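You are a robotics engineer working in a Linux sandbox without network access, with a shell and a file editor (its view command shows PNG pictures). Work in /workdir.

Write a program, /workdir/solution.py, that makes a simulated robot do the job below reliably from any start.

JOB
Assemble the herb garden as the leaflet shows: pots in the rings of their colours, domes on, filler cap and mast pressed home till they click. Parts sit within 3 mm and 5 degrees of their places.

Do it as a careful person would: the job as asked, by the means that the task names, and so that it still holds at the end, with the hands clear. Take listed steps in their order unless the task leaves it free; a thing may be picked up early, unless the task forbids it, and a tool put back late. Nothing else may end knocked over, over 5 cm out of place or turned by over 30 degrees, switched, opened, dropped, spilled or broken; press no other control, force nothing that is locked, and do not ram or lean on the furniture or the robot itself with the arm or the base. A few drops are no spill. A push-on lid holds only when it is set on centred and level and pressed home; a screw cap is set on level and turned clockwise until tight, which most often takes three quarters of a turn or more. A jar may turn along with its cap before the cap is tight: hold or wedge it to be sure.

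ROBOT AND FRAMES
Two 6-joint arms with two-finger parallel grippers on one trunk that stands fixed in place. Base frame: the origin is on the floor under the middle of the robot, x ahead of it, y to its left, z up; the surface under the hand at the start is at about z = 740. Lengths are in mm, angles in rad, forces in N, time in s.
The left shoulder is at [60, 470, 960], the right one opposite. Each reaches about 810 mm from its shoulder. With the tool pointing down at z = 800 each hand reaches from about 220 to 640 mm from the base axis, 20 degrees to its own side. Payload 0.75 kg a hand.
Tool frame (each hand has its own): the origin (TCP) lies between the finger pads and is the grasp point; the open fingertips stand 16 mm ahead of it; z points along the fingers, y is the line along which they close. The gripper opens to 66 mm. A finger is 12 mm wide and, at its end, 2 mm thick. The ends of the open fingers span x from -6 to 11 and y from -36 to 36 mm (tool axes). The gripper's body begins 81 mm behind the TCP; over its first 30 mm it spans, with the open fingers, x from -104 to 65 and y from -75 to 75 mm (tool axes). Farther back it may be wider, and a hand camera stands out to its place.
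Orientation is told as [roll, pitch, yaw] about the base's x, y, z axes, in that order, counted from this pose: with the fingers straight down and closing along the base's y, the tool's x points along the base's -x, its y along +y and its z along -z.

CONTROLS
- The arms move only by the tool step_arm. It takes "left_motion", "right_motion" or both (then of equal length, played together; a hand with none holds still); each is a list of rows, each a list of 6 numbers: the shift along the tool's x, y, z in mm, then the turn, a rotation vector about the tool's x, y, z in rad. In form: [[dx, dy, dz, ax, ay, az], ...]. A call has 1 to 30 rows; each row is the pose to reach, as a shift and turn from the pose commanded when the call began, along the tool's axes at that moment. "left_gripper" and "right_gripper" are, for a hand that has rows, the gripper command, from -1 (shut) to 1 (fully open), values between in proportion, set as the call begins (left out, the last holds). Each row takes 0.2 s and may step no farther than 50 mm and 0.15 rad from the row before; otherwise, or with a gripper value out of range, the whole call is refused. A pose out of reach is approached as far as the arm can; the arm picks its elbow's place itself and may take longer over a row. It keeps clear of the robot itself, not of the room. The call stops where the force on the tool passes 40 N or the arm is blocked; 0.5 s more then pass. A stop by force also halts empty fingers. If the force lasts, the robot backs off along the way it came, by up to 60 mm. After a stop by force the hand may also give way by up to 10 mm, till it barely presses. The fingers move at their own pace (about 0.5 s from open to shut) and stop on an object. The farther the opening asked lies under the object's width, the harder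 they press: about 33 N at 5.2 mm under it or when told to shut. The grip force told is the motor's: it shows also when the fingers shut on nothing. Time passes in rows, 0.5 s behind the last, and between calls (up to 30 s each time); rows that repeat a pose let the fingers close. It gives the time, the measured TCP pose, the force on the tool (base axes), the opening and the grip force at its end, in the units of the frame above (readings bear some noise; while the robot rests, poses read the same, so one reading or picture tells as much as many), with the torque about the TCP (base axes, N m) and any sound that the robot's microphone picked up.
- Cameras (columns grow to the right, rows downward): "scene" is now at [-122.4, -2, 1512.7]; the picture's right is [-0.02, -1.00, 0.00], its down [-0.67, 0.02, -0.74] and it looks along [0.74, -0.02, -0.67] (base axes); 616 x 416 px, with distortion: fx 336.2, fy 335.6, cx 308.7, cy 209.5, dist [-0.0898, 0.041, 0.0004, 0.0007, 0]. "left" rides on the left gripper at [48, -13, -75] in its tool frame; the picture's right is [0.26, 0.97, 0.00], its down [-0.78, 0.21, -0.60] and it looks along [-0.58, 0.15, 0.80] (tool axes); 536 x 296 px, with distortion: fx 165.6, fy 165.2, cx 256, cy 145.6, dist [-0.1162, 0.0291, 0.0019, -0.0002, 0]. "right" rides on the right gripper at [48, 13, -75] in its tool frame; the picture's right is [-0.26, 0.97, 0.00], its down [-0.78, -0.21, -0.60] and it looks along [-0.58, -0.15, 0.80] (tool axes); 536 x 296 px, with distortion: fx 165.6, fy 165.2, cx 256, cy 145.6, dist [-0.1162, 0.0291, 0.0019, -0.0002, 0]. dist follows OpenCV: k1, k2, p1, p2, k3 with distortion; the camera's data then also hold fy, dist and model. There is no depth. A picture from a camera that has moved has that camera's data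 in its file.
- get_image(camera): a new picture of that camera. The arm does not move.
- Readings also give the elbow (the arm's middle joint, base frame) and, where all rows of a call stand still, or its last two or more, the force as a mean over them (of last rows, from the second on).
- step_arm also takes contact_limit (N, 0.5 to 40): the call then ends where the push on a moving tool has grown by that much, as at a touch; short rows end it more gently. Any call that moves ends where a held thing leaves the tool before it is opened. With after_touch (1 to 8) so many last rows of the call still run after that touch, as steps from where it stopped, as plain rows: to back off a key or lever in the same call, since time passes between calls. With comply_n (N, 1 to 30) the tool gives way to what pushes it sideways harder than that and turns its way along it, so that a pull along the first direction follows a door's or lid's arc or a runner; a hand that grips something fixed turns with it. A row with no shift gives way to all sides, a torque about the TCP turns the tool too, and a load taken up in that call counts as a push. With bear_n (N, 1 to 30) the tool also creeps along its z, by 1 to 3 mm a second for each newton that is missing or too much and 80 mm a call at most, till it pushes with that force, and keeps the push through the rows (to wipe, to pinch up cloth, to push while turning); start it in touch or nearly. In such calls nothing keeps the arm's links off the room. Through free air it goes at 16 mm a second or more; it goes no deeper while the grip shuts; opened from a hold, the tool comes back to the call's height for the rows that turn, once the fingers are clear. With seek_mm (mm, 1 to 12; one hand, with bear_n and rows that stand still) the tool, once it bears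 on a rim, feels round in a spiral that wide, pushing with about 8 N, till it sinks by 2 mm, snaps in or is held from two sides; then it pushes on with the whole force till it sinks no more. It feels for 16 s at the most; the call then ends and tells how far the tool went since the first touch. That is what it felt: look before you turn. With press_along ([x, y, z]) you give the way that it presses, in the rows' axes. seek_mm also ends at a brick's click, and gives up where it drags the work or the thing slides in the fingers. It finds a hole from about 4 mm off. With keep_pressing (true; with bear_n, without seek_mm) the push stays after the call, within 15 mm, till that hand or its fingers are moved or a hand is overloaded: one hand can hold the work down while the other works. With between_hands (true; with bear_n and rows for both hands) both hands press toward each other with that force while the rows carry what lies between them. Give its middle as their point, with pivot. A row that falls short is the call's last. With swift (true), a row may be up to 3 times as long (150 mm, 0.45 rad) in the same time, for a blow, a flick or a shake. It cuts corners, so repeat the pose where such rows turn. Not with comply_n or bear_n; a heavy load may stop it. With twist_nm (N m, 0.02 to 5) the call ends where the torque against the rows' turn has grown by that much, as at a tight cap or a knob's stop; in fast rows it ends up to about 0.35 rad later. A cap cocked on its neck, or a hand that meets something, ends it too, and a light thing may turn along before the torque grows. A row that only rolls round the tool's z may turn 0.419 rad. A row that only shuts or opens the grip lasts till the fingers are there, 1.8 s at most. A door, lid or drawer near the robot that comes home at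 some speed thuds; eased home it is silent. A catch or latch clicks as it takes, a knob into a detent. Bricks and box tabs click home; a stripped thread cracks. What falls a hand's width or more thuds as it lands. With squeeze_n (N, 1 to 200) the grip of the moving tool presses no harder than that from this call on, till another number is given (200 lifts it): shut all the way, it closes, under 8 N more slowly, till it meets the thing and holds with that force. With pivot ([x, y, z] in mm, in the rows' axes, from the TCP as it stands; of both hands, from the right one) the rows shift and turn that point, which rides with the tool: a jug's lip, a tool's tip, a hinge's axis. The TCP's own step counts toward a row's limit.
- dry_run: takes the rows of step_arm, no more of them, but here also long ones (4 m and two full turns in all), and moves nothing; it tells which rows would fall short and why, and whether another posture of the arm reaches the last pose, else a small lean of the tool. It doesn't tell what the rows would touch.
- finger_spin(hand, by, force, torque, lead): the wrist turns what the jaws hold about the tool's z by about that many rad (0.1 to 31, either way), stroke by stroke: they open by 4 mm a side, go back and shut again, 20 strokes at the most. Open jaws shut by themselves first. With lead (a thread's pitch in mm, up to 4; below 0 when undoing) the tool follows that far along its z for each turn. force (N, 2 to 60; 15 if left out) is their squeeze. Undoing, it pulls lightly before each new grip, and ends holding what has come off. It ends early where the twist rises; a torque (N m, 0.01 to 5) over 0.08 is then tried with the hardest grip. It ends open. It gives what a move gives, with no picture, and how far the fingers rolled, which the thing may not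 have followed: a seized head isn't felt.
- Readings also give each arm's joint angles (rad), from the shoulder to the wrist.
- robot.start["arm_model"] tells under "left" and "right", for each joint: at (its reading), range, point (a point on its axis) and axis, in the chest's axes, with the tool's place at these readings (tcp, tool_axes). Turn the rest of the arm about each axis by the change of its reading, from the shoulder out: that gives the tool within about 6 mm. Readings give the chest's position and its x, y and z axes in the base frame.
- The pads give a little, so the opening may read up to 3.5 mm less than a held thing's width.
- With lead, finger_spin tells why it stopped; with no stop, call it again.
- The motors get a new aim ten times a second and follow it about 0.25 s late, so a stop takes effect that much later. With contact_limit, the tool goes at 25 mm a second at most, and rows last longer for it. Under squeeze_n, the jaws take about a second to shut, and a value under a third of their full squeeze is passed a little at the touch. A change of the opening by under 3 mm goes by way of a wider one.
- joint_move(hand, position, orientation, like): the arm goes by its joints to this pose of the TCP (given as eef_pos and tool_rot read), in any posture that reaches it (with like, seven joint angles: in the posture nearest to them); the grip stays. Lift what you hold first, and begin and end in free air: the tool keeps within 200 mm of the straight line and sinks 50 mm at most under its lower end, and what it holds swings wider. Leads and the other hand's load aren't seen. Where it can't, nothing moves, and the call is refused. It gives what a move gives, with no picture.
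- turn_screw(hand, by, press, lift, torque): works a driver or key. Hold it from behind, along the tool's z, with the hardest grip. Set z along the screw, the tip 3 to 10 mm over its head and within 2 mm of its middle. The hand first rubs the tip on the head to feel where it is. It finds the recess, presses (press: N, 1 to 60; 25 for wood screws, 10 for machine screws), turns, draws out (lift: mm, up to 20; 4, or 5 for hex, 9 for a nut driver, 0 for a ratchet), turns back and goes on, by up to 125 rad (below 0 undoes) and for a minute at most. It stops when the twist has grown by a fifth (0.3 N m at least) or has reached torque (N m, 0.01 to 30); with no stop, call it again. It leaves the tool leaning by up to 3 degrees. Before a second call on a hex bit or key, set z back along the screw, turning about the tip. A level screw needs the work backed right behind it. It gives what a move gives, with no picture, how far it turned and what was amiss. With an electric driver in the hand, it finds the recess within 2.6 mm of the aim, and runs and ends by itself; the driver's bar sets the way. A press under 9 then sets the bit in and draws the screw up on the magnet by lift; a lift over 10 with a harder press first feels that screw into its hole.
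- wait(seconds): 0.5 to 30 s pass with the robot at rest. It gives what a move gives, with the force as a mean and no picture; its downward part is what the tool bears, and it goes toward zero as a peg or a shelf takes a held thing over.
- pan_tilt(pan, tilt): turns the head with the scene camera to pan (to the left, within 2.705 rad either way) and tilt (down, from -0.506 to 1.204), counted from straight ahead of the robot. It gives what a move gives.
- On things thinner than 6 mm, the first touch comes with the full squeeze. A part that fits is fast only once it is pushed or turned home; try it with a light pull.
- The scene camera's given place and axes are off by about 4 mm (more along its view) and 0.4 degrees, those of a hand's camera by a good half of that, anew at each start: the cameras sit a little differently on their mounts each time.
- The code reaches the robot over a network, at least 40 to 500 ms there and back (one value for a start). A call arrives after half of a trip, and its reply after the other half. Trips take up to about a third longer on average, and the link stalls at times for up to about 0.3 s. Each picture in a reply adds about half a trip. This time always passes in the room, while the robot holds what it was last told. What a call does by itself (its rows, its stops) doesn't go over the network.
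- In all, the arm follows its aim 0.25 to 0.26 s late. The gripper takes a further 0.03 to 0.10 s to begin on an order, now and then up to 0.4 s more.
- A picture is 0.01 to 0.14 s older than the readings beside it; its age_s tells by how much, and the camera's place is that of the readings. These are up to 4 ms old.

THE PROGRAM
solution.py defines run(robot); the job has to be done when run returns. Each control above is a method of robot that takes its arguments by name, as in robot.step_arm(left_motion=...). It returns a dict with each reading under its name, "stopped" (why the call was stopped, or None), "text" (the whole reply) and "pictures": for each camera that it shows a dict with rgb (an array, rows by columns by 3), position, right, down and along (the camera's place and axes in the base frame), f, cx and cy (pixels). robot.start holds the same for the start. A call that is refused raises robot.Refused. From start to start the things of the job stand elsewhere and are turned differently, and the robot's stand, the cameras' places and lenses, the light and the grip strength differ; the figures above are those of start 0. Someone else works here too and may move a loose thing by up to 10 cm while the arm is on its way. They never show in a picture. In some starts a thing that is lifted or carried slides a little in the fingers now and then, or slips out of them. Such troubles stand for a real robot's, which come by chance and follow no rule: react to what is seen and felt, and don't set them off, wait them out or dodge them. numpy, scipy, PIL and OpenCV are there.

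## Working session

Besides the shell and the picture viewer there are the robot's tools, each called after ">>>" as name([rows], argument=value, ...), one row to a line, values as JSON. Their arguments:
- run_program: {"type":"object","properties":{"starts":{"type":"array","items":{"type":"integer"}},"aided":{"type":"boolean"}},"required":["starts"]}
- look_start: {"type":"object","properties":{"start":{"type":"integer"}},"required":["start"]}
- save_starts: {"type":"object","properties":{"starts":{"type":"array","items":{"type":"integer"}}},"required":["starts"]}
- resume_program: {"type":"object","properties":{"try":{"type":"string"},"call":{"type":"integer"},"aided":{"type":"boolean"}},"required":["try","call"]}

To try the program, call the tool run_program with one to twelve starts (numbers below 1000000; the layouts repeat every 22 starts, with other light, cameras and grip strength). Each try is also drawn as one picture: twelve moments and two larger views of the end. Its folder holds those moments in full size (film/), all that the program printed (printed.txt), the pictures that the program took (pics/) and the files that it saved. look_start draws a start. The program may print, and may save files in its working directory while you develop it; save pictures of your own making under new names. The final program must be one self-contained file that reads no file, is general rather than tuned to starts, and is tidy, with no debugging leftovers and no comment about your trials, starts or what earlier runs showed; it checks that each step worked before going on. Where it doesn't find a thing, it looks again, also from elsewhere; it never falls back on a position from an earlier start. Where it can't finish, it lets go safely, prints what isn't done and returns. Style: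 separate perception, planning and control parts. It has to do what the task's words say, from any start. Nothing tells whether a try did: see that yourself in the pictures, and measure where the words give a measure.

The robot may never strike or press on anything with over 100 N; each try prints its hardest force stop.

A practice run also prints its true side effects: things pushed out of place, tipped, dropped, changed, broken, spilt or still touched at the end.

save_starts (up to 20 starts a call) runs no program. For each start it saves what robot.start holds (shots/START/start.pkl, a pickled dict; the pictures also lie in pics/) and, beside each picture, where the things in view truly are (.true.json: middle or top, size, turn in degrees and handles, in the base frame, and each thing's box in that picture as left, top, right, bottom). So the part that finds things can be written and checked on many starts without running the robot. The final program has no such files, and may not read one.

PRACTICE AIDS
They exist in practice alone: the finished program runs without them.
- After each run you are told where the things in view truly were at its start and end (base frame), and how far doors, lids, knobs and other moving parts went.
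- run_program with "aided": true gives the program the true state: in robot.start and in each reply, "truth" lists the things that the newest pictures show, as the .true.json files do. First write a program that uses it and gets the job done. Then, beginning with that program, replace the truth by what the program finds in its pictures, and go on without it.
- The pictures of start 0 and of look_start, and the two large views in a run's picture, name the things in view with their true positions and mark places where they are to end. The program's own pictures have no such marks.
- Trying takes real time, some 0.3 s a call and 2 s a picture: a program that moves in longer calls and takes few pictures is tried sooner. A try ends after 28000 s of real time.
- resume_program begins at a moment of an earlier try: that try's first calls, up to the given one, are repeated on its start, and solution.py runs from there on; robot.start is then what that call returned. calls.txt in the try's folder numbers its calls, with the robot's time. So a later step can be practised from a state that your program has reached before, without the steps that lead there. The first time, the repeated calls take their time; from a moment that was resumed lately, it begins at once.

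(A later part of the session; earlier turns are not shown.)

```bash
cd /workdir; sed -n 1,75p dev/devlib.py | cut -c1-260; cat dev/base.py | cut -c1-220; cat dev/z1.py dev/vf.py| cut -c1-220
```

```text
# ---- development aids ----
import pickle, time, traceback, sys
np.set_printoptions(precision=2, suppress=True, linewidth=200)
VIEWS, CALLS, TAG = [], [], ['']
say = print
LOG = []
def print(*a, **k): LOG.append(' '.join(' '.join(str(x) for x in a).split()))
class Logged:
    def __init__(s, r): s.r = r; s.start = r.start; s.Refused = r.Refused
    def __getattr__(s, name):
        def call(**k):
            o = getattr(s.r, name)(**k)
            CALLS.append(dict(name=name, args=k, tag=TAG[0], out={a: b for a, b in o.items() if a != 'pictures'}))
            if name == 'get_image' and k['camera'] == 'scene':
                VIEWS.append(dict(hand='scene', pic=o['pictures']['scene'], tag=TAG[0], truth=o.get('truth'), call=len(CALLS)))
            if name == 'get_image': s.last_image = o
            if name not in ('get_image',):
                ex = [l for l in o['text'].split('\n') if l.strip() and not l.startswith(('left_', 'right_', 'chest', 'head', 'time_s', 'truth', 'left joints', 'right joints'))]
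                if ex or o.get('stopped'): print('   [%d %s]' % (CALL0[0] + len(CALLS), name), str(ex)[:200])
            return o
        return call
_look = Arm.look
def look(self):
    v = _look(self); o = self.link.robot.last_image
    VIEWS.append(dict(hand=self.side, pic=o['pictures'][self.side], tool=v.tool, read_q=self.read_q.copy(), mount=self.camera.mount, opening=self.opening, tag=TAG[0], truth=o.get('truth'), call=len(CALLS)))
    return v
Arm.look = look
def dump(extra=None):
    open('log.txt', 'w').write('\n'.join(LOG) + '\n')
    pickle.dump(dict(views=VIEWS, calls=CALLS, extra=extra), open('log.pkl', 'wb'))
NAMES = {'herb trough': 'trough', 'pot deck': 'deck', 'grow lamp': 'lamp', 'lamp mast': 'mast', 'mast holder': 'holder', 'float gauge': 'float', 'filler cap': 'cap', 'basil pot': 'green pot', 'thyme pot': 'yellow pot', 'sage pot': 'purple pot', 'seedling dome'
def truth_poses(truth):
    out = {}; k = 0
    for t in truth:
        n = NAMES.get(t['name'])
        if n is None: continue
        if n == 'dome': n = list(RING_XY)[k] + ' dome'; k += 1
        T = upright(t['centre'][0], t['centre'][1], t['foot_top_z'][0], t['yaw'] * DEG)
        out[n] = T @ pose((0, {'trough': -18.5, 'lamp': 39.5}.get(n, 0), 0))
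    return out
def deg(t): return np.r_[t[:3], t[3:] / DEG]

def wrap_print(cls, name, fn):
    old = getattr(cls, name)
    def new(self, *a, **k):
        r = old(self, *a, **k); fn(self, r, *a, **k); return r
    setattr(cls, name, new)
FITS = []
wrap_print(Arm, 'note', lambda self, r, reply: setattr(self, 'reply', reply))
_locate = locate
def locate(views, shape, prior):
    f = _locate(views, shape, prior); n = [k for k, s in SHAPES.items() if s is shape]
    if n and VIEWS:
        VIEWS[-1].setdefault('fits', []).append((n[0], f.T, f.support, f.count, prior.T)); FITS.append('%s %.2f/%d' % (n[0], f.support, f.count))
    return f
def fits():
    s = ' | '.join(FITS); FITS.clear(); return s
def _m(self, r, **k):
    rel = self.offset(); arm = self.arm
    print('  v%d off' % (len(VIEWS) - 1), rel[:3, 3], 'rot', np.array([rel[0, 2], rel[1, 2], wrap(yaw_of(rel), 2 * np.pi / len(self.part.turns))]) / DEG, 'F', arm.reply[arm.side + '_contact_force'], fits(), true_offset(arm.link.robot.last_image.get('truth'), s
def true_offset(truth, name):
    if not truth: return ''
    key = 'seedling dome' if 'dome' in name else [k for k, v in NAMES.items() if v == name][0]
    W = truth_poses(truth); ts = [t for t in truth if t['name'] == key]
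    if 'trough' not in W or not ts: return ''
    S = W['trough']; chainl = []; n = name
    while n != 'trough': chainl.append(n); n = PARTS[n].base
    for n in chainl[::-1]: S = S @ PARTS[n].seat
    if name == 'lamp': S = S @ pose((0, -39.5, 0))
    t = min(ts, key=lambda t: norm(t['centre'] - S[:3, 3]))
    return 'TRUE %s tilt %s' % (apply(inv(S), t['centre']) - Z * t['size'][2] / 2, t['tilt'])
wrap_print(Fitting, 'measure', _m)
wrap_print(Job, 'close_in', lambda self, r, arm, name, grip, **k: print('  v%d close_in' % (len(VIEWS) - 1), name, deg(twist_between(r @ grip, arm.tool)), 'lean %.0f' % (np.arccos(-arm.tool[2, 2]) / DEG), fits()))
import sys,glob,pickle,json
for f in sorted(glob.glob('/workdir/src/[a-y]_*.py')): exec(compile(open(f).read(),f,'exec'))
np.set_printoptions(precision=2,suppress=True,linewidth=200)
def draw(view,items,scale=3,crop=True,rot180=False,pad=15,size=None):
    im=cv2.resize(view.rgb.astype(np.uint8),None,fx=scale,fy=scale,interpolation=cv2.INTER_CUBIC)[:,:,::-1].copy()
    allp=[]
    for shape,T in items:
        o=Outline(view,shape,T)
        if not len(o): continue
        d,c=o.match(1.5)
        for p,dd,cc in zip(o.pixels,d,c):
            cv2.circle(im,tuple(np.rint((p+0.5)*scale-0.5).astype(int)),1,(0,255,0) if cc>0.15 and abs(dd)<0.9 else (0,0,255),-1)
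        allp.append(o.pixels)
    if crop and allp:
        a=np.vstack(allp); lo=((a.min(0)-pad).clip(0)*scale).astype(int); hi=((a.max(0)+pad)*scale).astype(int)
        im=im[lo[1]:hi[1],lo[0]:hi[0]]
    if rot180: im=im[::-1,::-1].copy()
    return im
def montage(ims,cols,out='/workdir/m.png',cell=(400,300),labels=None):
    w,h=cell; M=np.zeros((h*((len(ims)+cols-1)//cols),w*cols,3),np.uint8)
    for k,i in enumerate(ims):
        s=min(w/i.shape[1],h/i.shape[0]); i=cv2.resize(i,(max(1,int(i.shape[1]*s)),max(1,int(i.shape[0]*s))),interpolation=cv2.INTER_AREA if s<1 else cv2.INTER_LINEAR)
        if labels: cv2.putText(i,str(labels[k]),(2,12),0,0.45,(0,255,255),1)
        M[k//cols*h:k//cols*h+i.shape[0],k%cols*w:k%cols*w+i.shape[1]]=i
    cv2.imwrite(out,M)
R0=np.diag([-1.,1,-1])
def rotm(rpy): return Rotation.from_euler('xyz',rpy).as_matrix()@R0
_cams={}
def handcam(start,h):
    if (start,h) not in _cams:
        d=pickle.load(open(f'/workdir/shots/{start}/start.pkl','rb'))
        _cams[start,h]=HandCamera(d['pictures'][h],pose(d[h+'_eef_pos'],rotm(d[h+'_tool_rot'])),d[h+'_opening'])
    return _cams[start,h]
def load(run,start=''):
    p=glob.glob(f'/workdir/runs/{run:03d}_start{start}'+('' if start!='' else '*'))[0]; start=int(p.split('start')[1]); out=[]
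    for e in pickle.load(open(p+'/log.pkl','rb')):
        c=handcam(start,e['hand']); v=c.view(e['pic'],c.read_tool(e['pic']),e['read'][e['hand']+'_opening']); v.e=e; v.start=start; out.append(v)
    return out
def things(start):
    T={}
    for c in ['scene','left','right']:
        for t in json.load(open(f'/workdir/shots/{start}/pics/000_{c}.true.json'))['things']: T[(t['name'],tuple(t['centre']))]=t
    return list(T.values())
OFF={'herb trough':(0,-18.5),'grow lamp':(0,39.5)}
def tpose(t):
    T=upright(t['centre'][0],t['centre'][1],t['foot_top_z'][0],t['yaw']*DEG)
    return T@pose((*OFF.get(t['name'],(0,0)),0))
def true(start,name,i=0): return tpose([t for t in things(start) if t['name']==name][i])
NAMES = {'herb trough': 'trough', 'pot deck': 'deck', 'grow lamp': 'lamp', 'lamp mast': 'mast', 'mast holder': 'holder', 'float gauge': 'float', 'filler cap': 'cap', 'basil pot': 'green pot', 'thyme pot': 'yellow pot', '
def tposes(truth):
    out={}; k=0
    for t in truth or []:
        n=NAMES.get(t['name'])
        if n is None: continue
        if n=='dome': n=list(RING_XY)[k]+' dome'; k+=1
        out[n]=tpose(t)
    return out
def deg(t): return np.r_[t[:3],t[3:]/DEG]
def views(run,start):
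    L=pickle.load(open(f'/workdir/runs/{run:03d}_start{start}/log.pkl','rb')); out=[]; cams={}
    for e in L['views']:
        if e['hand']=='scene': v=View(e['pic'])
        else:
            h=e['hand']
            if h not in cams:
                c=HandCamera.__new__(HandCamera); c.mount=e['mount']; w=View(e['pic'],pose(rotation=rot(X*np.pi))); c.size=w.rgb.shape[1::-1]
                px=np.stack(np.meshgrid(*(np.arange(0.5,n,2) for n in c.size)),-1); c.rays=apply(c.mount@w.camera,w.on_plane(px,-200)); c.masks={}; cams[h]=c
            v=cams[h].view(e['pic'],e['tool'],e['opening'])
        v.e=e; v.tag=e['tag']; v.hand=e['hand']; v.W=tposes(e['truth']); v.start=start; out.append(v)
    return out
def crop(v,p,r,scale=4):
    c=v.project(np.array(p,float)); k=max(8,int(r*v.focal[0]/norm(v.eye-p))); x,y=np.rint(c).astype(int)
    im=np.pad(v.rgb.astype(np.uint8),((400,400),(400,400),(0,0)))[np.clip(y,-200,500)+400-k:np.clip(y,-200,500)+400+k,np.clip(x,-200,700)+400-k:np.clip(x,-200,700)+400+k,::-1]
    im=cv2.resize(im,None,fx=scale,fy=scale,interpolation=cv2.INTER_CUBIC)
    return im if v.hand=='scene' else im[::-1,::-1].copy()
def state(run,start,step):
    d=pickle.load(open(f'/workdir/runs/{run:03d}_start{start}/state_{step.replace(" ","_")}.pkl','rb')); job=Job.__new__(Job); b=job.body=Body.__new__(Body); job.layout=b.layout=Layout(); job.layout.__dict__.update(d['la
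    for s in d['arms']:
        a=job.arms[s]=Arm.__new__(Arm); a.__dict__.update(d['arms'][s])
    return job
def pic(run,start,name):
    p=f'/workdir/runs/{run:03d}_start{start}/pics/{name}'; d=json.load(open(p+'.json')); d['rgb']=cv2.imread(p+'.png')[:,:,::-1].copy(); return d
from base import *
run,start=int(sys.argv[1]),int(sys.argv[2]); V=views(run,start); ims=[];lab=[]
for i in map(int,sys.argv[3:]):
    v=V[i]; last={}
    for n,T,s,c,p in v.e.get('fits',[]): last[n]=T
    P=apply(last['trough'],(0,88,76)); c=v.project(P); k=22; S=18
    x,y=np.rint(c).astype(int)
    im=cv2.resize(v.rgb.astype(np.uint8)[y-k:y+k,x-k:x+k,::-1],None,fx=S,fy=S,interpolation=cv2.INTER_CUBIC).copy()
    v.screens=[]
    for n,col in (('trough',(0,0,255)),('mast',(0,255,0))):
        v.screens=[(MAST,last['mast'])] if n=='trough' else [(TROUGH,last['trough'])]
        o=Outline(v,SHAPES[n],last[n])
        for p in o.pixels: cv2.circle(im,tuple(np.rint((p-(x-k,y-k)+0.5)*S-0.5).astype(int)),3,col,-1)
    if v.W and 'trough' in v.W:
        print(i,'trough est-true',deg(twist_between(v.W['trough'],last['trough'])),'eye',v.eye, 'dist',norm(v.eye-P))
    ims.append(im[::-1,::-1].copy()); lab.append(i)
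montage(ims,3,cell=(530,530),labels=lab)
# vf.py run start idx... [crop-part] : draws the last fit of each thing in those views
from base import *
run,start=int(sys.argv[1]),int(sys.argv[2]); V=views(run,start); ims=[];lab=[]
idx=[int(a) for a in sys.argv[3:] if a.lstrip('-').isdigit()]; opt=[a for a in sys.argv[3:] if not a.lstrip('-').isdigit()]
for i in idx:
    v=V[i]; last={}
    for n,T,s,c,p in v.e.get('fits',[]): last[n]=T
    items=[(SHAPES[n],T) for n,T in last.items() if not opt or opt[0]=='all' or n in opt[0].split(',')]
    ims.append(draw(v,items,scale=5,rot180=False,crop=bool(opt) and opt[0]!='all')); lab.append(f'{i} {v.hand}')
    if 'raw' in opt:
        o=[Outline(v,s,T).pixels for s,T in items]; a=np.vstack(o); lo=((a.min(0)-15).clip(0)*5).astype(int); hi=((a.max(0)+15)*5).astype(int)
        ims.append(cv2.resize((255*(v.rgb/255)**0.6).astype(np.uint8),None,fx=5,fy=5,interpolation=cv2.INTER_CUBIC)[lo[1]:hi[1],lo[0]:hi[0],::-1].copy()); lab.append('raw')
n=len(ims); cols=1 if n==1 else 2 if n<=6 else 3 if n<=9 else 4
montage(ims,cols,cell=(1600//cols,int(1600//cols*0.62)),labels=lab)
```

```bash
cd /workdir/dev; python z1.py 33 358 304 306 319 330 356 358
```

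```text
304 trough est-true [-4.68 -5.55  1.42 -0.17  0.47  0.16] eye [427.7  113.61 944.07] dist 207.42438428249625
306 trough est-true [-4.32 -2.7   1.24 -0.2   0.41  0.1 ] eye [282.11  50.96 940.87] dist 225.03749860302545
319 trough est-true [-4.76 -5.17  1.43 -0.17  0.42  0.17] eye [427.   112.91 943.48] dist 206.19251687643336
330 trough est-true [-4.91 -5.57  1.56 -0.16  0.54  0.19] eye [427.62 114.06 944.27] dist 207.87660422987062
356 trough est-true [-4.64 -5.4   1.88 -0.13  0.5   0.17] eye [428.79 113.7  945.07] dist 207.73154152341885
358 trough est-true [-4.61 -3.03  1.28 -0.3   0.3  -0.02] eye [280.11  49.84 942.1 ] dist 226.32801025420466
```

View /workdir/m.png

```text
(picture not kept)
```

```bash
cd /workdir; cat src/d_view.py src/e_layout.py; grep -n "MAST\|mast" -A3 src/c_parts.py | head -70
```

```text
# ======================================================================
# Perception
# ======================================================================

GLARE = 0.35


class View:
    """One picture, the pose of its camera, and what stands in front of the things."""

    def __init__(self, picture, camera=None):
        self.rgb = np.asarray(picture["rgb"], np.float32)
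        self.light = (self.rgb / 255) ** 2
        self.camera = self.camera_of(picture) if camera is None else camera
        self.focal = np.array([picture["f"], picture.get("fy", picture["f"])], float)
        self.centre = np.array([picture["cx"], picture["cy"]], float)
        self.dist = np.array(picture.get("dist", np.zeros(5)), float)
        self.blocked = np.zeros(self.rgb.shape[:2], bool)
        self.screens = []

    @staticmethod
    def camera_of(picture):
        u, _, v = np.linalg.svd(np.column_stack([picture[k] for k in ("right", "down", "along")]))
        return pose(picture["position"], u @ v)

    @property
    def eye(self):
        return self.camera[:3, 3]

    def project(self, points):
        local = (points - self.eye) @ self.camera[:3, :3]
        flat = (local[..., :2] / np.maximum(local[..., 2:], 1e-3)).clip(-4, 4)
        x, y = flat[..., 0], flat[..., 1]
        k1, k2, p1, p2, k3 = self.dist
        r2 = x * x + y * y
        gain = 1 + r2 * (k1 + r2 * (k2 + r2 * k3))
        return self.centre + self.focal * np.stack([x * gain + 2 * p1 * x * y + p2 * (r2 + 2 * x * x),
                                                    y * gain + 2 * p2 * x * y + p1 * (r2 + 2 * y * y)], -1)

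    def on_plane(self, pixels, z):
        """Where the rays through the pixels meet the level plane at height z."""
        flat = (np.asarray(pixels, float).reshape(-1, 1, 2) - self.centre) / self.focal
        flat = cv2.undistortPointsIter(flat, np.eye(3), self.dist, None, None, (1, 30, 0))[:, 0]
        rays = np.c_[flat, np.ones(len(flat))] @ self.camera[:3, :3].T
        return self.eye + rays * (z - self.eye[2]) / np.minimum(rays[:, 2:], -1e-3)

    def sight_slack(self, point):
        """One picture tells well whether two things line up sideways, less well in height, and poorly in depth."""
        sight = point - self.eye
        return np.c_[np.r_[0.1 * sight, 0, 0, 0], np.r_[1.5 * unit(np.cross(np.cross(sight, Z), sight)), 0, 0, 0]]

    def is_open(self, pixels):
        column, row = np.moveaxis(np.rint(pixels).astype(int), -1, 0)
        height, width = self.blocked.shape
        inside = (column > 1) & (column < width - 2) & (row > 1) & (row < height - 2)
        return inside & ~self.blocked[row.clip(0, height - 1), column.clip(0, width - 1)]

    def sample(self, image, pixels):
        shape = pixels.shape[:-1]
        grid = pixels.astype(np.float32).reshape(len(pixels), -1, 2)
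        values = cv2.remap(image, grid, None, cv2.INTER_LINEAR, borderMode=cv2.BORDER_REPLICATE)
        return values.reshape(*shape, *image.shape[2:])


class Outline:
    """The edge points of a posed shape that a view can show."""

    def __init__(self, view, shape, T):
        self.view, self.T = view, T
        rows, seen = shape.seen_from(apply(inv(T), view.eye))
        points = apply(T, rows[:, :3])
        seen &= view.is_open(view.project(points))
        for screen, where in view.screens:
            back = inv(where)
            seen &= ~screen.hides(apply(back, points), apply(back, view.eye), 1.0)
        self.index = np.flatnonzero(seen)
        rows, self.points = rows[seen], points[seen]
        self.pixels = view.project(self.points)
        self.flow = np.stack([view.project(self.points + 0.05 * a) - self.pixels for a in (X, Y, Z)], -1) / 0.05
        tangent, outward = (np.einsum("nij,nj->ni", self.flow, rows[:, k:k + 3] @ T[:3, :3].T) for k in (3, 6))
        self.tint = rows[:, 9:12]
        self.weight = rows[:, 12] * (shape.spacing * np.linalg.norm(tangent, axis=1) / 2).clip(0.2, 1)
        normal = unit(tangent[:, ::-1] * (1, -1))
        self.normal = normal * np.where((normal * outward).sum(1) < 0, -1, 1)[:, None]

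    def __len__(self):
        return len(self.points)

    def jacobian(self):
        """How far each point moves across its edge for a small twist of the pose."""
        push = np.einsum("ni,nij->nj", self.normal, self.flow)
        return np.c_[push, np.cross(self.points - self.T[:3, 3], push)]

    def responses(self, reach):
        """Offsets across the edge, and at each one the edge's likeness and slope."""
        offsets = np.arange(-reach - 2, reach + 2.01, 0.5)
        line = self.pixels[:, None] + offsets[:, None] * self.normal[:, None]
        along = self.normal[:, None, ::-1] * (0.7, -0.7)
        light = sum(self.view.sample(self.view.light, line + k * along) for k in (-1, 0, 1)) / 3
        log = np.log(255 * np.sqrt(light) + 12) + 0.6 * light ** 6  # the camera flattens the highlights
        step = log[:, :-4] - log[:, 4:]
        drop = np.einsum("nsc,nc->ns", step, self.tint)
        drop = np.where(self.tint.any(1)[:, None], drop, 1.5 * np.linalg.norm(step, axis=2))
        likeness = (drop / (np.abs(drop) + 0.4)).clip(0) * self.view.is_open(line[:, 2:-2])
        slope = np.linalg.norm(light[:, 1:-3] - light[:, 3:-1], axis=2)
        level = np.sqrt(light[:, 2:-2].mean(2)) + 0.03
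        return offsets[2:-2], likeness * slope / (slope + 0.05 * level), slope

    def match(self, reach):
        """The offset of the likeliest edge within reach of each point, and how clear it is."""
        offsets, likeness, slope = self.responses(reach)
        before, here, after = slope[:, :-2], slope[:, 1:-1], slope[:, 2:]
        clarity = likeness[:, 1:-1] * ((here >= before) & (here > after))
        best = (clarity * np.exp(-0.5 * (offsets[1:-1] / reach) ** 2)).argmax(1)
        at = np.arange(len(best)), best
        bend = np.minimum(before[at] - 2 * here[at] + after[at], -1e-6)
        return offsets[1:-1][best] + (0.25 * (before[at] - after[at]) / bend).clip(-0.3, 0.3), clarity[at]

    def glare(self, offsets):
        """For edges at those offsets: 1 where the inner side is blown out, -1 where the outer side is, else 0."""
        sides = self.pixels[:, None] + (offsets[:, None] + (-1.5, 1.5))[..., None] * self.normal[:, None]
        inner, outer = self.view.sample(self.view.rgb, sides).mean(2).T
        return np.sign(inner - outer) * ((np.maximum(inner, outer) - 220) / 20).clip(0, 1)


class Fit:
    """A pose, its root covariance, and the share and number of edge points that bear it out."""

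    def __init__(self, T, slack=np.zeros((6, 6)), support=0.0, count=0):
        self.T, self.slack, self.support, self.count = T, slack, support, count

    def weight(self):
        return self.support * self.count

    def loosened(self, play):
        return Fit(self.T, np.linalg.cholesky(self.slack @ self.slack.T + play @ play.T))

    def carrying(self, relative, play):
        """What to expect of a thing that sits on this one, with some play."""
        T = self.T @ relative
        lever = np.eye(6)
        lever[:3, 3:] = np.cross(T[:3, 3] - self.T[:3, 3], np.eye(3))
        return Fit(T, lever @ self.slack).loosened(play)


def refine(views, shape, start, prior, reaches=(4, 3, 2, 1.5, 1.5)):
    """Fit the shape's edges from the start pose on, held loosely to the prior.

    Blown-out faces look larger than they are; by how many pixels is the seventh unknown.
    """
    T, fit = start, prior
    stiffness = block_diag(inv(prior.slack @ prior.slack.T), 1 / GLARE ** 2)
    for reach in reaches:
        outlines = [o for o in (Outline(view, shape, T) for view in views) if len(o)]
        if sum(map(len, outlines)) < 8:
            return Fit(prior.T, prior.slack)
        matches = [o.match(reach) for o in outlines]
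        offset, clarity = np.hstack(matches)
        jacobian = np.vstack([np.c_[o.jacobian(), o.glare(m[0])] for o, m in zip(outlines, matches)])
        weight = np.hstack([o.weight for o in outlines])
        pull, step = stiffness @ np.r_[twist_between(T, prior.T), GLARE], np.r_[np.zeros(6), GLARE]
        for width in np.geomspace(reach * 0.6, max(0.4, reach * 0.25), 4):
            miss = offset - jacobian @ step
            trust = weight * clarity * (clarity > 0.08) / (1 + (miss / width) ** 2) ** 2 / 0.6 ** 2
            normal = jacobian.T @ (jacobian * trust[:, None]) + stiffness
            step = np.linalg.solve(normal, jacobian.T @ (trust * offset) + pull)
        T = nudged(T, step[:6])
        good = (clarity > 0.15) & (np.abs(offset - jacobian @ step) < 0.9)
        slack = np.linalg.cholesky(inv(0.3 * normal + 0.7 * stiffness)[:6, :6])
        fit = Fit(T, slack, float(weight @ good / weight.sum()), int(good.sum()))
    return fit


def likely_starts(views, shape, prior, slack, count=4):
    """The few poses around the prior whose edges the pictures bear out best, by a random search."""
    draws = np.random.default_rng(0).normal(size=(3000, 6)) * np.linspace(0.2, 1.3, 3000)[:, None]
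    tables = []
    for outline in (Outline(view, shape, prior) for view in views):
        if len(outline):
            gain = outline.jacobian() @ slack
            reach = int(np.clip(3 * np.linalg.norm(gain, axis=1).max(), 4, 40))
            table = cv2.GaussianBlur(outline.responses(reach)[1].astype(np.float32), (9, 1), 1.6)
            tables.append((gain, table * outline.weight[:, None]))
    if not tables:
        return [prior]

    def merit(samples):
        total = -0.1 * (samples ** 2).sum(1)
        for gain, table in tables:
            cell = np.rint(2 * samples @ gain.T + table.shape[1] // 2).astype(int).clip(0, table.shape[1] - 1)
            total += table[np.arange(len(table)), cell].sum(1)
        return total

    leaders = draws[np.argsort(-merit(draws))[:12]]
    for scale in (0.5, 0.3, 0.15, 0.08):
        trials = leaders[:, None] + scale * draws[::30]
        leaders = trials[np.arange(12), merit(trials.reshape(-1, 6)).reshape(12, -1).argmax(1)]
    gain, chosen = np.vstack([gain for gain, _ in tables]), []
    for leader in leaders[np.argsort(-merit(leaders))]:
        if all(np.abs(gain @ (leader - other)).mean() > 1.2 for other in chosen):
            chosen.append(leader)
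    return [nudged(prior, slack @ leader) for leader in chosen[:count]]


def locate(views, shape, prior):
    """The best fit of the shape near the prior."""
    def merit(fit):
        stray = np.linalg.solve(prior.slack, twist_between(prior.T, fit.T))
        return fit.support - 0.003 * stray @ stray

    starts = [prior.T] + likely_starts(views, shape, prior.T, prior.slack)
    return max((refine(views, shape, start, prior) for start in starts), key=merit)


class Layout:
    """Where each thing is believed to be, which parts have been handled, and which are fitted."""

    TOOL_SLACK = slack_of(2.0, 2.0, 0.7, 0.7)
    PLAY = slack_of(0.7, 0.3, 0.3, 0.3)

    def __init__(self):
        self.where = {}
        self.handled = set()
        self.fitted = []

    def things(self, *without):
        return [(SHAPES[name], T) for name, T in self.where.items() if name not in without]

    def seat(self, name):
        return self.where[PARTS[name].base] @ PARTS[name].seat

    def on_table(self, name):
        return name in self.where and SHAPES[name].lowest(self.where[name]) < TABLE_Z + 9

    def put(self, name, T):
        """Note a thing's pose; the fitted parts move with the trough."""
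        if name == "trough":
            for rider in self.fitted:
                self.where[rider] = T @ inv(self.where[name]) @ self.where[rider]
        self.where[name] = T

    def correct(self, name, T):
        """Take over a sighting's place and heading; the thing rests as it did."""
        self.put(name, slid(self.where[name], T))

    def expected(self, view, name, doubt):
        return Fit(view.tool, self.TOOL_SLACK).carrying(inv(view.tool) @ self.where[name],
                                                        slack_of(doubt, 0.1, 0.1, doubt / 3))

    def fit(self, view, name, prior, screens=()):
        view.screens = self.things(name) + list(screens)
        return locate([view], SHAPES[name], prior)

    def sight(self, view, name, doubt=2.0, screens=()):
        """Find a thing in a hand's picture, with the help of what it sits on; doubt is in mm.

        Gives None where the picture should show the thing plainly and does not.
        """
        base = self.sight(view, PARTS[name].base, doubt, screens) if name in self.fitted else None
        prior = base.carrying(PARTS[name].seat, self.PLAY) if base else self.expected(view, name, doubt)
        fit = self.fit(view, name, prior, screens)
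        if fit.support > (0.33 if base else 0.45) and fit.count > 20:
            return fit
        is_hidden = len(Outline(view, SHAPES[name], prior.T)) < 70
        return prior if is_hidden and (base or name not in self.fitted) else None

    def track(self, view, name, anchor, slack, loose, screens=(), sags=(0,)):
        """Find a part within the slack of an anchor pose, or within the loose slack if it has tipped, slid or sagged.

        The anchor has a slack of its own and takes its share of what the picture shows.
        Gives the part's pose with its slack against the anchor, and the anchor's pose; or None.
        """
        fit = self.fit(view, name, anchor.loosened(slack), screens)
        if fit.support < 0.8:
            reach = anchor.loosened(loose).slack
            wide = [self.fit(view, name, Fit(lifted(anchor.T, -sag), reach), screens) for sag in sags]
            best = max(wide, key=Fit.weight)
            if best.support > fit.support + 0.1 and best.weight() > 1.35 * fit.weight():
                fit, slack = self.fit(view, name, Fit(best.T, reach), screens), loose
        if fit.support < 0.35 or fit.count < 15:
            return None
        own = slack @ slack.T
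        total = own + anchor.slack @ anchor.slack.T
        share, moved = own @ inv(total), twist_between(anchor.T, fit.T)
        remaining = own - share @ (total - fit.slack @ fit.slack.T) @ share.T
        return Fit(fit.T, np.linalg.cholesky(remaining), fit.support), nudged(anchor.T, moved - share @ moved)


def slip_slack(tool, held):
    """How a held part may shift between the flat pads: along them, and about the line they close on."""
    spread = np.kron(np.eye(2), tool[:3, :3]) @ np.diag([4, 0.3, 4, 0.4 * DEG, 7 * DEG, 0.4 * DEG])
    return Fit(tool @ pose(PINCH), spread).carrying(pose(-PINCH) @ held, slack_of(1.5, 1.5, 1.0, 1.0)).slack


def squared(held, grip):
    """A gripped part's pose in the tool once the pads have centred it and lined it up."""
    pinch = held @ grip @ pose(PINCH)
    return pose(pinch[:3, 3] * (1, 0, 1), turn_between(pinch[:3, 1], Y) @ pinch[:3, :3]) @ inv(grip @ pose(PINCH))
138:def mast_shape():
139-    shape = Shape(3.0)
140-    shape.block((-7.9, 7.9), (-7.9, 7.9), (0, TENON_Z), "any", weight=0.7, ridged=True)
141-    shape.creases = [crease for crease in shape.creases if crease[0][:, 2].any()]  # the foot looks like the socket
--
209:MAST = mast_shape()
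210-HOLDER = holder_shape()
211-LEAFLET = leaflet_shape()
212-LAMP = lamp_shape()
--
272:    "mast": Part(MAST, "right", grips_at((0, 0, 170), (45, 40, 50)) + grips_at((-3, 0, 170), (58,)), 4,
273-                 "trough", (*SOCKET_XY, 22), 50, clear=7, watch=((0, 0, 58), (23, 35), (76, 30)), clicks=True,
274-                 tilts=(90, 0), spare_grips=both_rolls((-3, 0, 115), (70, 90, 110))),
275-    "lamp": Part(LAMP, "left", grips_at((0, -30.5, 13.5), (45, 40, 49, 35), np.pi / 2)
276:                 + grips_at((-32, -74.5, 11), (35, 42, 25)), 1, "mast", (0, 0, TENON_Z), 30,
277-                 watch=((0, 0, 15), (128, 32), (202, 32)), tilts=(0, -90, 170),
278-                 spare_grips=both_rolls((0, -30.5, 5), (135, 145, 190), np.pi / 2)
279-                 + both_rolls((0, -33.5, 12), (0, 20), np.pi / 2) + grips_at((0, -33.5, 14), (55,), np.pi / 2)),
```

```bash
cd /workdir; cat src/b_shape.py; sed -n 132,150p src/c_parts.py; sed -n 213,281p src/c_parts.py
```

```text
# ======================================================================
# Part models
# ======================================================================

# Weights on log(red, green, blue): the value drops when one leaves a face of that colour.
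TINT = {
    "bright": (1.0, 1.0, 1.0),
    "dark": (-0.7, -0.7, -0.7),
    "rim": (3.0, -1.0, 1.0),
    "pale": (5.0, -4.0, 0.0),
    "green": (-2.0, 2.5, -1.2),
    "yellow": (1.0, 0.7, -1.7),
    "purple": (1.0, -2.4, 1.2),
    "blue": (-1.5, 0.0, 1.5),
    "orange": (2.0, -0.8, -1.2),
    "any": (0.0, 0.0, 0.0),
}


class Shape:
    """The edges that a camera can see on a part, and the solids that make it up.

    The part's origin is the middle of its foot, with z up.
    """

    def __init__(self, spacing):
        self.spacing = spacing
        self.edges = []
        self.creases = []
        self.flanks = []
        self.solids = []
        self.marks = []

    def _add(self, points, tangents, outward, tint, weight):
        points, tangents, outward, tint = np.broadcast_arrays(
            points, tangents, outward, np.array(TINT[tint]))
        return np.c_[points, tangents, outward, tint, np.full(len(points), weight)]

    def _segment(self, a, b, outward, tint, weight):
        a, b = np.array(a, float), np.array(b, float)
        count = max(3, int(norm(b - a) / self.spacing))
        points = a + (b - a) * (np.arange(count)[:, None] + 0.5) / count
        return self._add(points, unit(b - a), outward, tint, weight)

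    def line(self, a, b, outward, tint, weight=1.0):
        """The border of a face with that tint; outward points away from the face."""
        self.edges.append(self._segment(a, b, outward, tint, weight))

    def rectangle(self, xs, ys, z, tint, side=1, corner=1.0, weight=1.0):
        """A level rectangle with the tinted face inside (side 1) or outside (side -1)."""
        for x, y, sign in zip(xs, ys, (-side, side)):
            self.line((x, ys[0] + corner, z), (x, ys[1] - corner, z), sign * X, tint, weight)
            self.line((xs[0] + corner, y, z), (xs[1] - corner, y, z), sign * Y, tint, weight)

    def block(self, xs, ys, zs, tint, rounding=0.0, weight=1.0, ridged=False):
        """A solid box. Unless it is ridged, its faces look alike and only its outline shows."""
        limits = np.array([xs, ys, zs]) + np.array([rounding, -rounding])
        for along, i, j in itertools.product(range(3), (0, 1), (0, 1)):
            first, second = (along + 1) % 3, (along + 2) % 3
            ends = limits.T.copy()
            ends[:, first], ends[:, second] = limits[first, i], limits[second, j]
            faces = np.eye(3)[[first, second]] * [[2 * i - 1], [2 * j - 1]]
            self.creases.append((self._segment(*ends, faces.sum(0), tint, weight), faces, rounding, ridged))
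        self.solids.append(box(*limits + 0.7 * np.array([-rounding, rounding])))

    def circle(self, radius, z, tint, side=1, centre=(0, 0), weight=1.0):
        count = max(16, int(2 * np.pi * radius / self.spacing))
        turns = np.arange(count) * 2 * np.pi / count
        radial = np.c_[np.cos(turns), np.sin(turns), 0 * turns]
        self.edges.append(self._add(radial * radius + (*centre, z), np.cross(Z, radial),
                                    side * radial, tint, weight))

    def flank(self, low, high, tint, centre=(0, 0), weight=1.0):
        """The two outlines of a cone between two (radius, height) pairs."""
        self.flanks.append((low, high, tint, np.array([*centre, 0.0]), weight))

    def mark(self, colour, weight, *points):
        """Points at which a picture shows that colour; with a weight below zero, where it does not."""
        self.marks.append((colour, weight, np.vstack(points).astype(float)))

    def seen_from(self, eye):
        """Rows of point, tangent, outward direction, tint and weight, and which are in sight."""
        rows = list(self.edges)
        for edge, faces, rounding, ridged in self.creases:
            facing = unit(faces @ (eye - edge[0, :3]))
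            if facing.prod() < 0 or (ridged and facing.min() > 0.3):
                rows.append(np.c_[edge[:, :3] + rounding * unit(np.abs(facing[::-1]) @ faces), edge[:, 3:]])
        for (r0, z0), (r1, z1), tint, centre, weight in self.flanks:
            off = eye - centre
            radius_at_eye = r0 + (r1 - r0) * (off[2] - z0) / (z1 - z0)
            spread = np.arccos(np.clip(radius_at_eye / max(norm(off[:2]), 1e-6), -1, 1))
            for sign in (-1, 1):
                angle = np.arctan2(off[1], off[0]) + sign * spread
                radial = np.array([np.cos(angle), np.sin(angle), 0])
                rows.append(self._segment(centre + radial * r0 + Z * z0, centre + radial * r1 + Z * z1,
                                          radial, tint, weight * (0.05 < spread < np.pi - 0.05)))
        rows = np.vstack(rows)
        return rows, ~self.hides(rows[:, :3], eye, -0.4) & (rows[:, 12] > 0)

    def hull_points(self):
        """Points on the solids, close enough together to test for contact."""
        points = [solid.points for solid in self.solids]
        for solid in self.solids:
            points += [np.linspace(a, b, int(norm(b - a) / 15) + 2)
                       for a, b in itertools.combinations(solid.points, 2)
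                       if len(solid.points) == 8 and np.count_nonzero(a - b) == 1]
        return np.unique(np.vstack(points), axis=0)

    @cached_property
    def bounds(self):
        points = np.vstack([solid.points for solid in self.solids])
        return points.min(0), points.max(0)

    def lowest(self, T):
        return min(apply(T, solid.points)[:, 2].min() for solid in self.solids)

    def middle(self, T):
        return apply(T, np.mean(self.bounds, axis=0))

    def resting(self, tilt):
        """The pose in which the shape rests on the table at the origin, tipped about its x axis (degrees)."""
        T = pose(rotation=rot(X * tilt * DEG))
        return shifted(T, (0, -self.middle(T)[1], TABLE_Z - self.lowest(T)) if tilt else TABLE_Z * Z)

    def width_at(self, point, direction):
        """How thick the shape is along a line through the point."""
        steps = np.arange(-40, 40, 0.5)
        line = point + np.outer(steps, direction)
        return 0.5 * np.any([solid.distance(line) < 0 for solid in self.solids], axis=0).sum()

    def hides(self, points, eye, grow):
        hidden = np.zeros(len(points), bool)
        for solid in self.solids:
            hidden |= solid.hides(points, eye, grow)
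        return hidden
    shape.mark("glint", 1, hoop(23, 9))
    shape.mark("glint", -1, hoop(31, 9))
    shape.mark("table", 0.5, hoop(46, 20))
    return shape


def mast_shape():
    shape = Shape(3.0)
    shape.block((-7.9, 7.9), (-7.9, 7.9), (0, TENON_Z), "any", weight=0.7, ridged=True)
    shape.creases = [crease for crease in shape.creases if crease[0][:, 2].any()]  # the foot looks like the socket
    shape.block((-6.05, 6.05), (-6.05, 6.05), (TENON_Z - 2, 230), "dark", rounding=1.3, weight=2)
    shape.rectangle((-6.05, 6.05), (-6.05, 6.05), TENON_Z + 0.1, "dark", weight=3)
    along = np.linspace(10, 220, 8)
    shape.mark("table", -1, lattice((0,), (0,), along))
    shape.mark("table", 1, lattice((-22, 22), (0,), along))
    shape.mark("black", 0.3, (0, 0, 215))
    return shape



PINCH = np.array([3.0, 0, 9.0])
FINGERTIP = np.array([8.0, 0, 15.6])


def grips_at(point, leans, heading=0.0):
    """Tool poses that pinch at the point, one for each lean (degrees), the best first."""
    return [leaning(point, heading, lean * DEG) @ pose(-PINCH) for lean in leans]


def both_rolls(point, leans, heading=0.0):
    """Those grips, and the same with the hand rolled over."""
    return grips_at(point, leans, heading) + grips_at(point, np.negative(leans), heading + np.pi)


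class Part:
    """How a part is held and where it goes.

    It looks the same after a turn by 1 / folds, sits at `seat` on its base,
    first meets the base when it is `entry` above that seat, and is lined up `clear` above that.
    Where it hides its seat from the hand that holds it, the other hand watches: `watch` gives
    the point to look at, and the headings and leans (degrees) of the viewpoints, all counted from the seat.
    A tight part without a lead-in goes in corner first: `corner` gives that corner's
    x and y, and how far above the seat it meets the hole. A `loose` part has to be centred by hand.
    It can rest on the table at the `tilts` (degrees about its x axis, the steadiest first);
    the `spare_grips` serve only to move it or to turn it over.
    """

    def __init__(self, shape, hand, grips, folds, base, seat, entry, clear=4, watch=None, corner=None,
                 loose=False, clicks=False, tilts=(0,), spare_grips=()):
        self.shape, self.hand, self.grips = shape, hand, grips
        self.turns = [upright(0, 0, 0, 2 * np.pi * k / folds) for k in range(folds)]
        self.base, self.seat, self.entry, self.clear = base, pose(seat), entry, clear
        self.watch, self.corner, self.loose, self.clicks = watch, corner, loose, clicks
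        self.tilts, self.spare_grips = tilts, list(spare_grips)


def grip_width(shape, grip):
    return shape.width_at(apply(grip, PINCH), grip[:3, 1])


ROUND = 24
PARTS = {
    "float": Part(FLOAT, "right", grips_at((0, 0, 70), (20, 30, 10, 40, 50)), ROUND, "trough", (*GAUGE_XY, 10), 12,
                  tilts=(0, 99, 90), spare_grips=both_rolls((0, 0, 11), (40, 52, 62, 95))),
    "deck": Part(DECK, "left", grips_at((*HANDLE_XY, 18), (15, 25, 5, 35)), 1, "trough", (0, 0, LEDGE_Z), 30,
                 watch=((80, 10, 15), (131, 35), (181, 28)), corner=(132, 62, 10),
                 spare_grips=both_rolls((*HANDLE_XY, 18), (15, 35, 55), np.pi) + grips_at((*HANDLE_XY, 18), (45, 55))),
    "cap": Part(CAP, "right", grips_at((0, 0, 12), (15, 25, 5, 35, 45)), ROUND, "deck", (*NECK_XY, 6.3), 12,
                loose=True, clicks=True, tilts=(0, 90, 180),
                spare_grips=both_rolls((0, 0, 11), (35, 55)) + both_rolls((0, 0, 8.5), (90,))
                + both_rolls((0, 0, 6), (125, 145))),
    **{colour + " pot": Part(POTS[colour], "right", grips_at((0, 0, 57.5), (20, 30, 10, 40, 50)), ROUND,
                             "deck", (*xy, -40), 46, loose=True, tilts=(0, 80),
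                             spare_grips=both_rolls((0, 0, 50), (35, 50, 65, 80))) for colour, xy in RING_XY.items()},
    **{colour + " dome": Part(DOME, "right", grips_at((0, 0, 22), (25, 35, 15, 45, 5)), ROUND,
                              "deck", (*xy, 10.7), 8, corner=(-16, 16, 8), loose=True, tilts=(0, 180, 90),
                              spare_grips=both_rolls((0, 0, 16), (35, 55, 90, 125, 145)))
       for colour, xy in RING_XY.items()},
    "mast": Part(MAST, "right", grips_at((0, 0, 170), (45, 40, 50)) + grips_at((-3, 0, 170), (58,)), 4,
                 "trough", (*SOCKET_XY, 22), 50, clear=7, watch=((0, 0, 58), (23, 35), (76, 30)), clicks=True,
                 tilts=(90, 0), spare_grips=both_rolls((-3, 0, 115), (70, 90, 110))),
    "lamp": Part(LAMP, "left", grips_at((0, -30.5, 13.5), (45, 40, 49, 35), np.pi / 2)
                 + grips_at((-32, -74.5, 11), (35, 42, 25)), 1, "mast", (0, 0, TENON_Z), 30,
                 watch=((0, 0, 15), (128, 32), (202, 32)), tilts=(0, -90, 170),
                 spare_grips=both_rolls((0, -30.5, 5), (135, 145, 190), np.pi / 2)
                 + both_rolls((0, -33.5, 12), (0, 20), np.pi / 2) + grips_at((0, -33.5, 14), (55,), np.pi / 2)),
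}
SHAPES = {"trough": TROUGH, "leaflet": LEAFLET, "holder": HOLDER, **{name: part.shape for name, part in PARTS.items()}}
```

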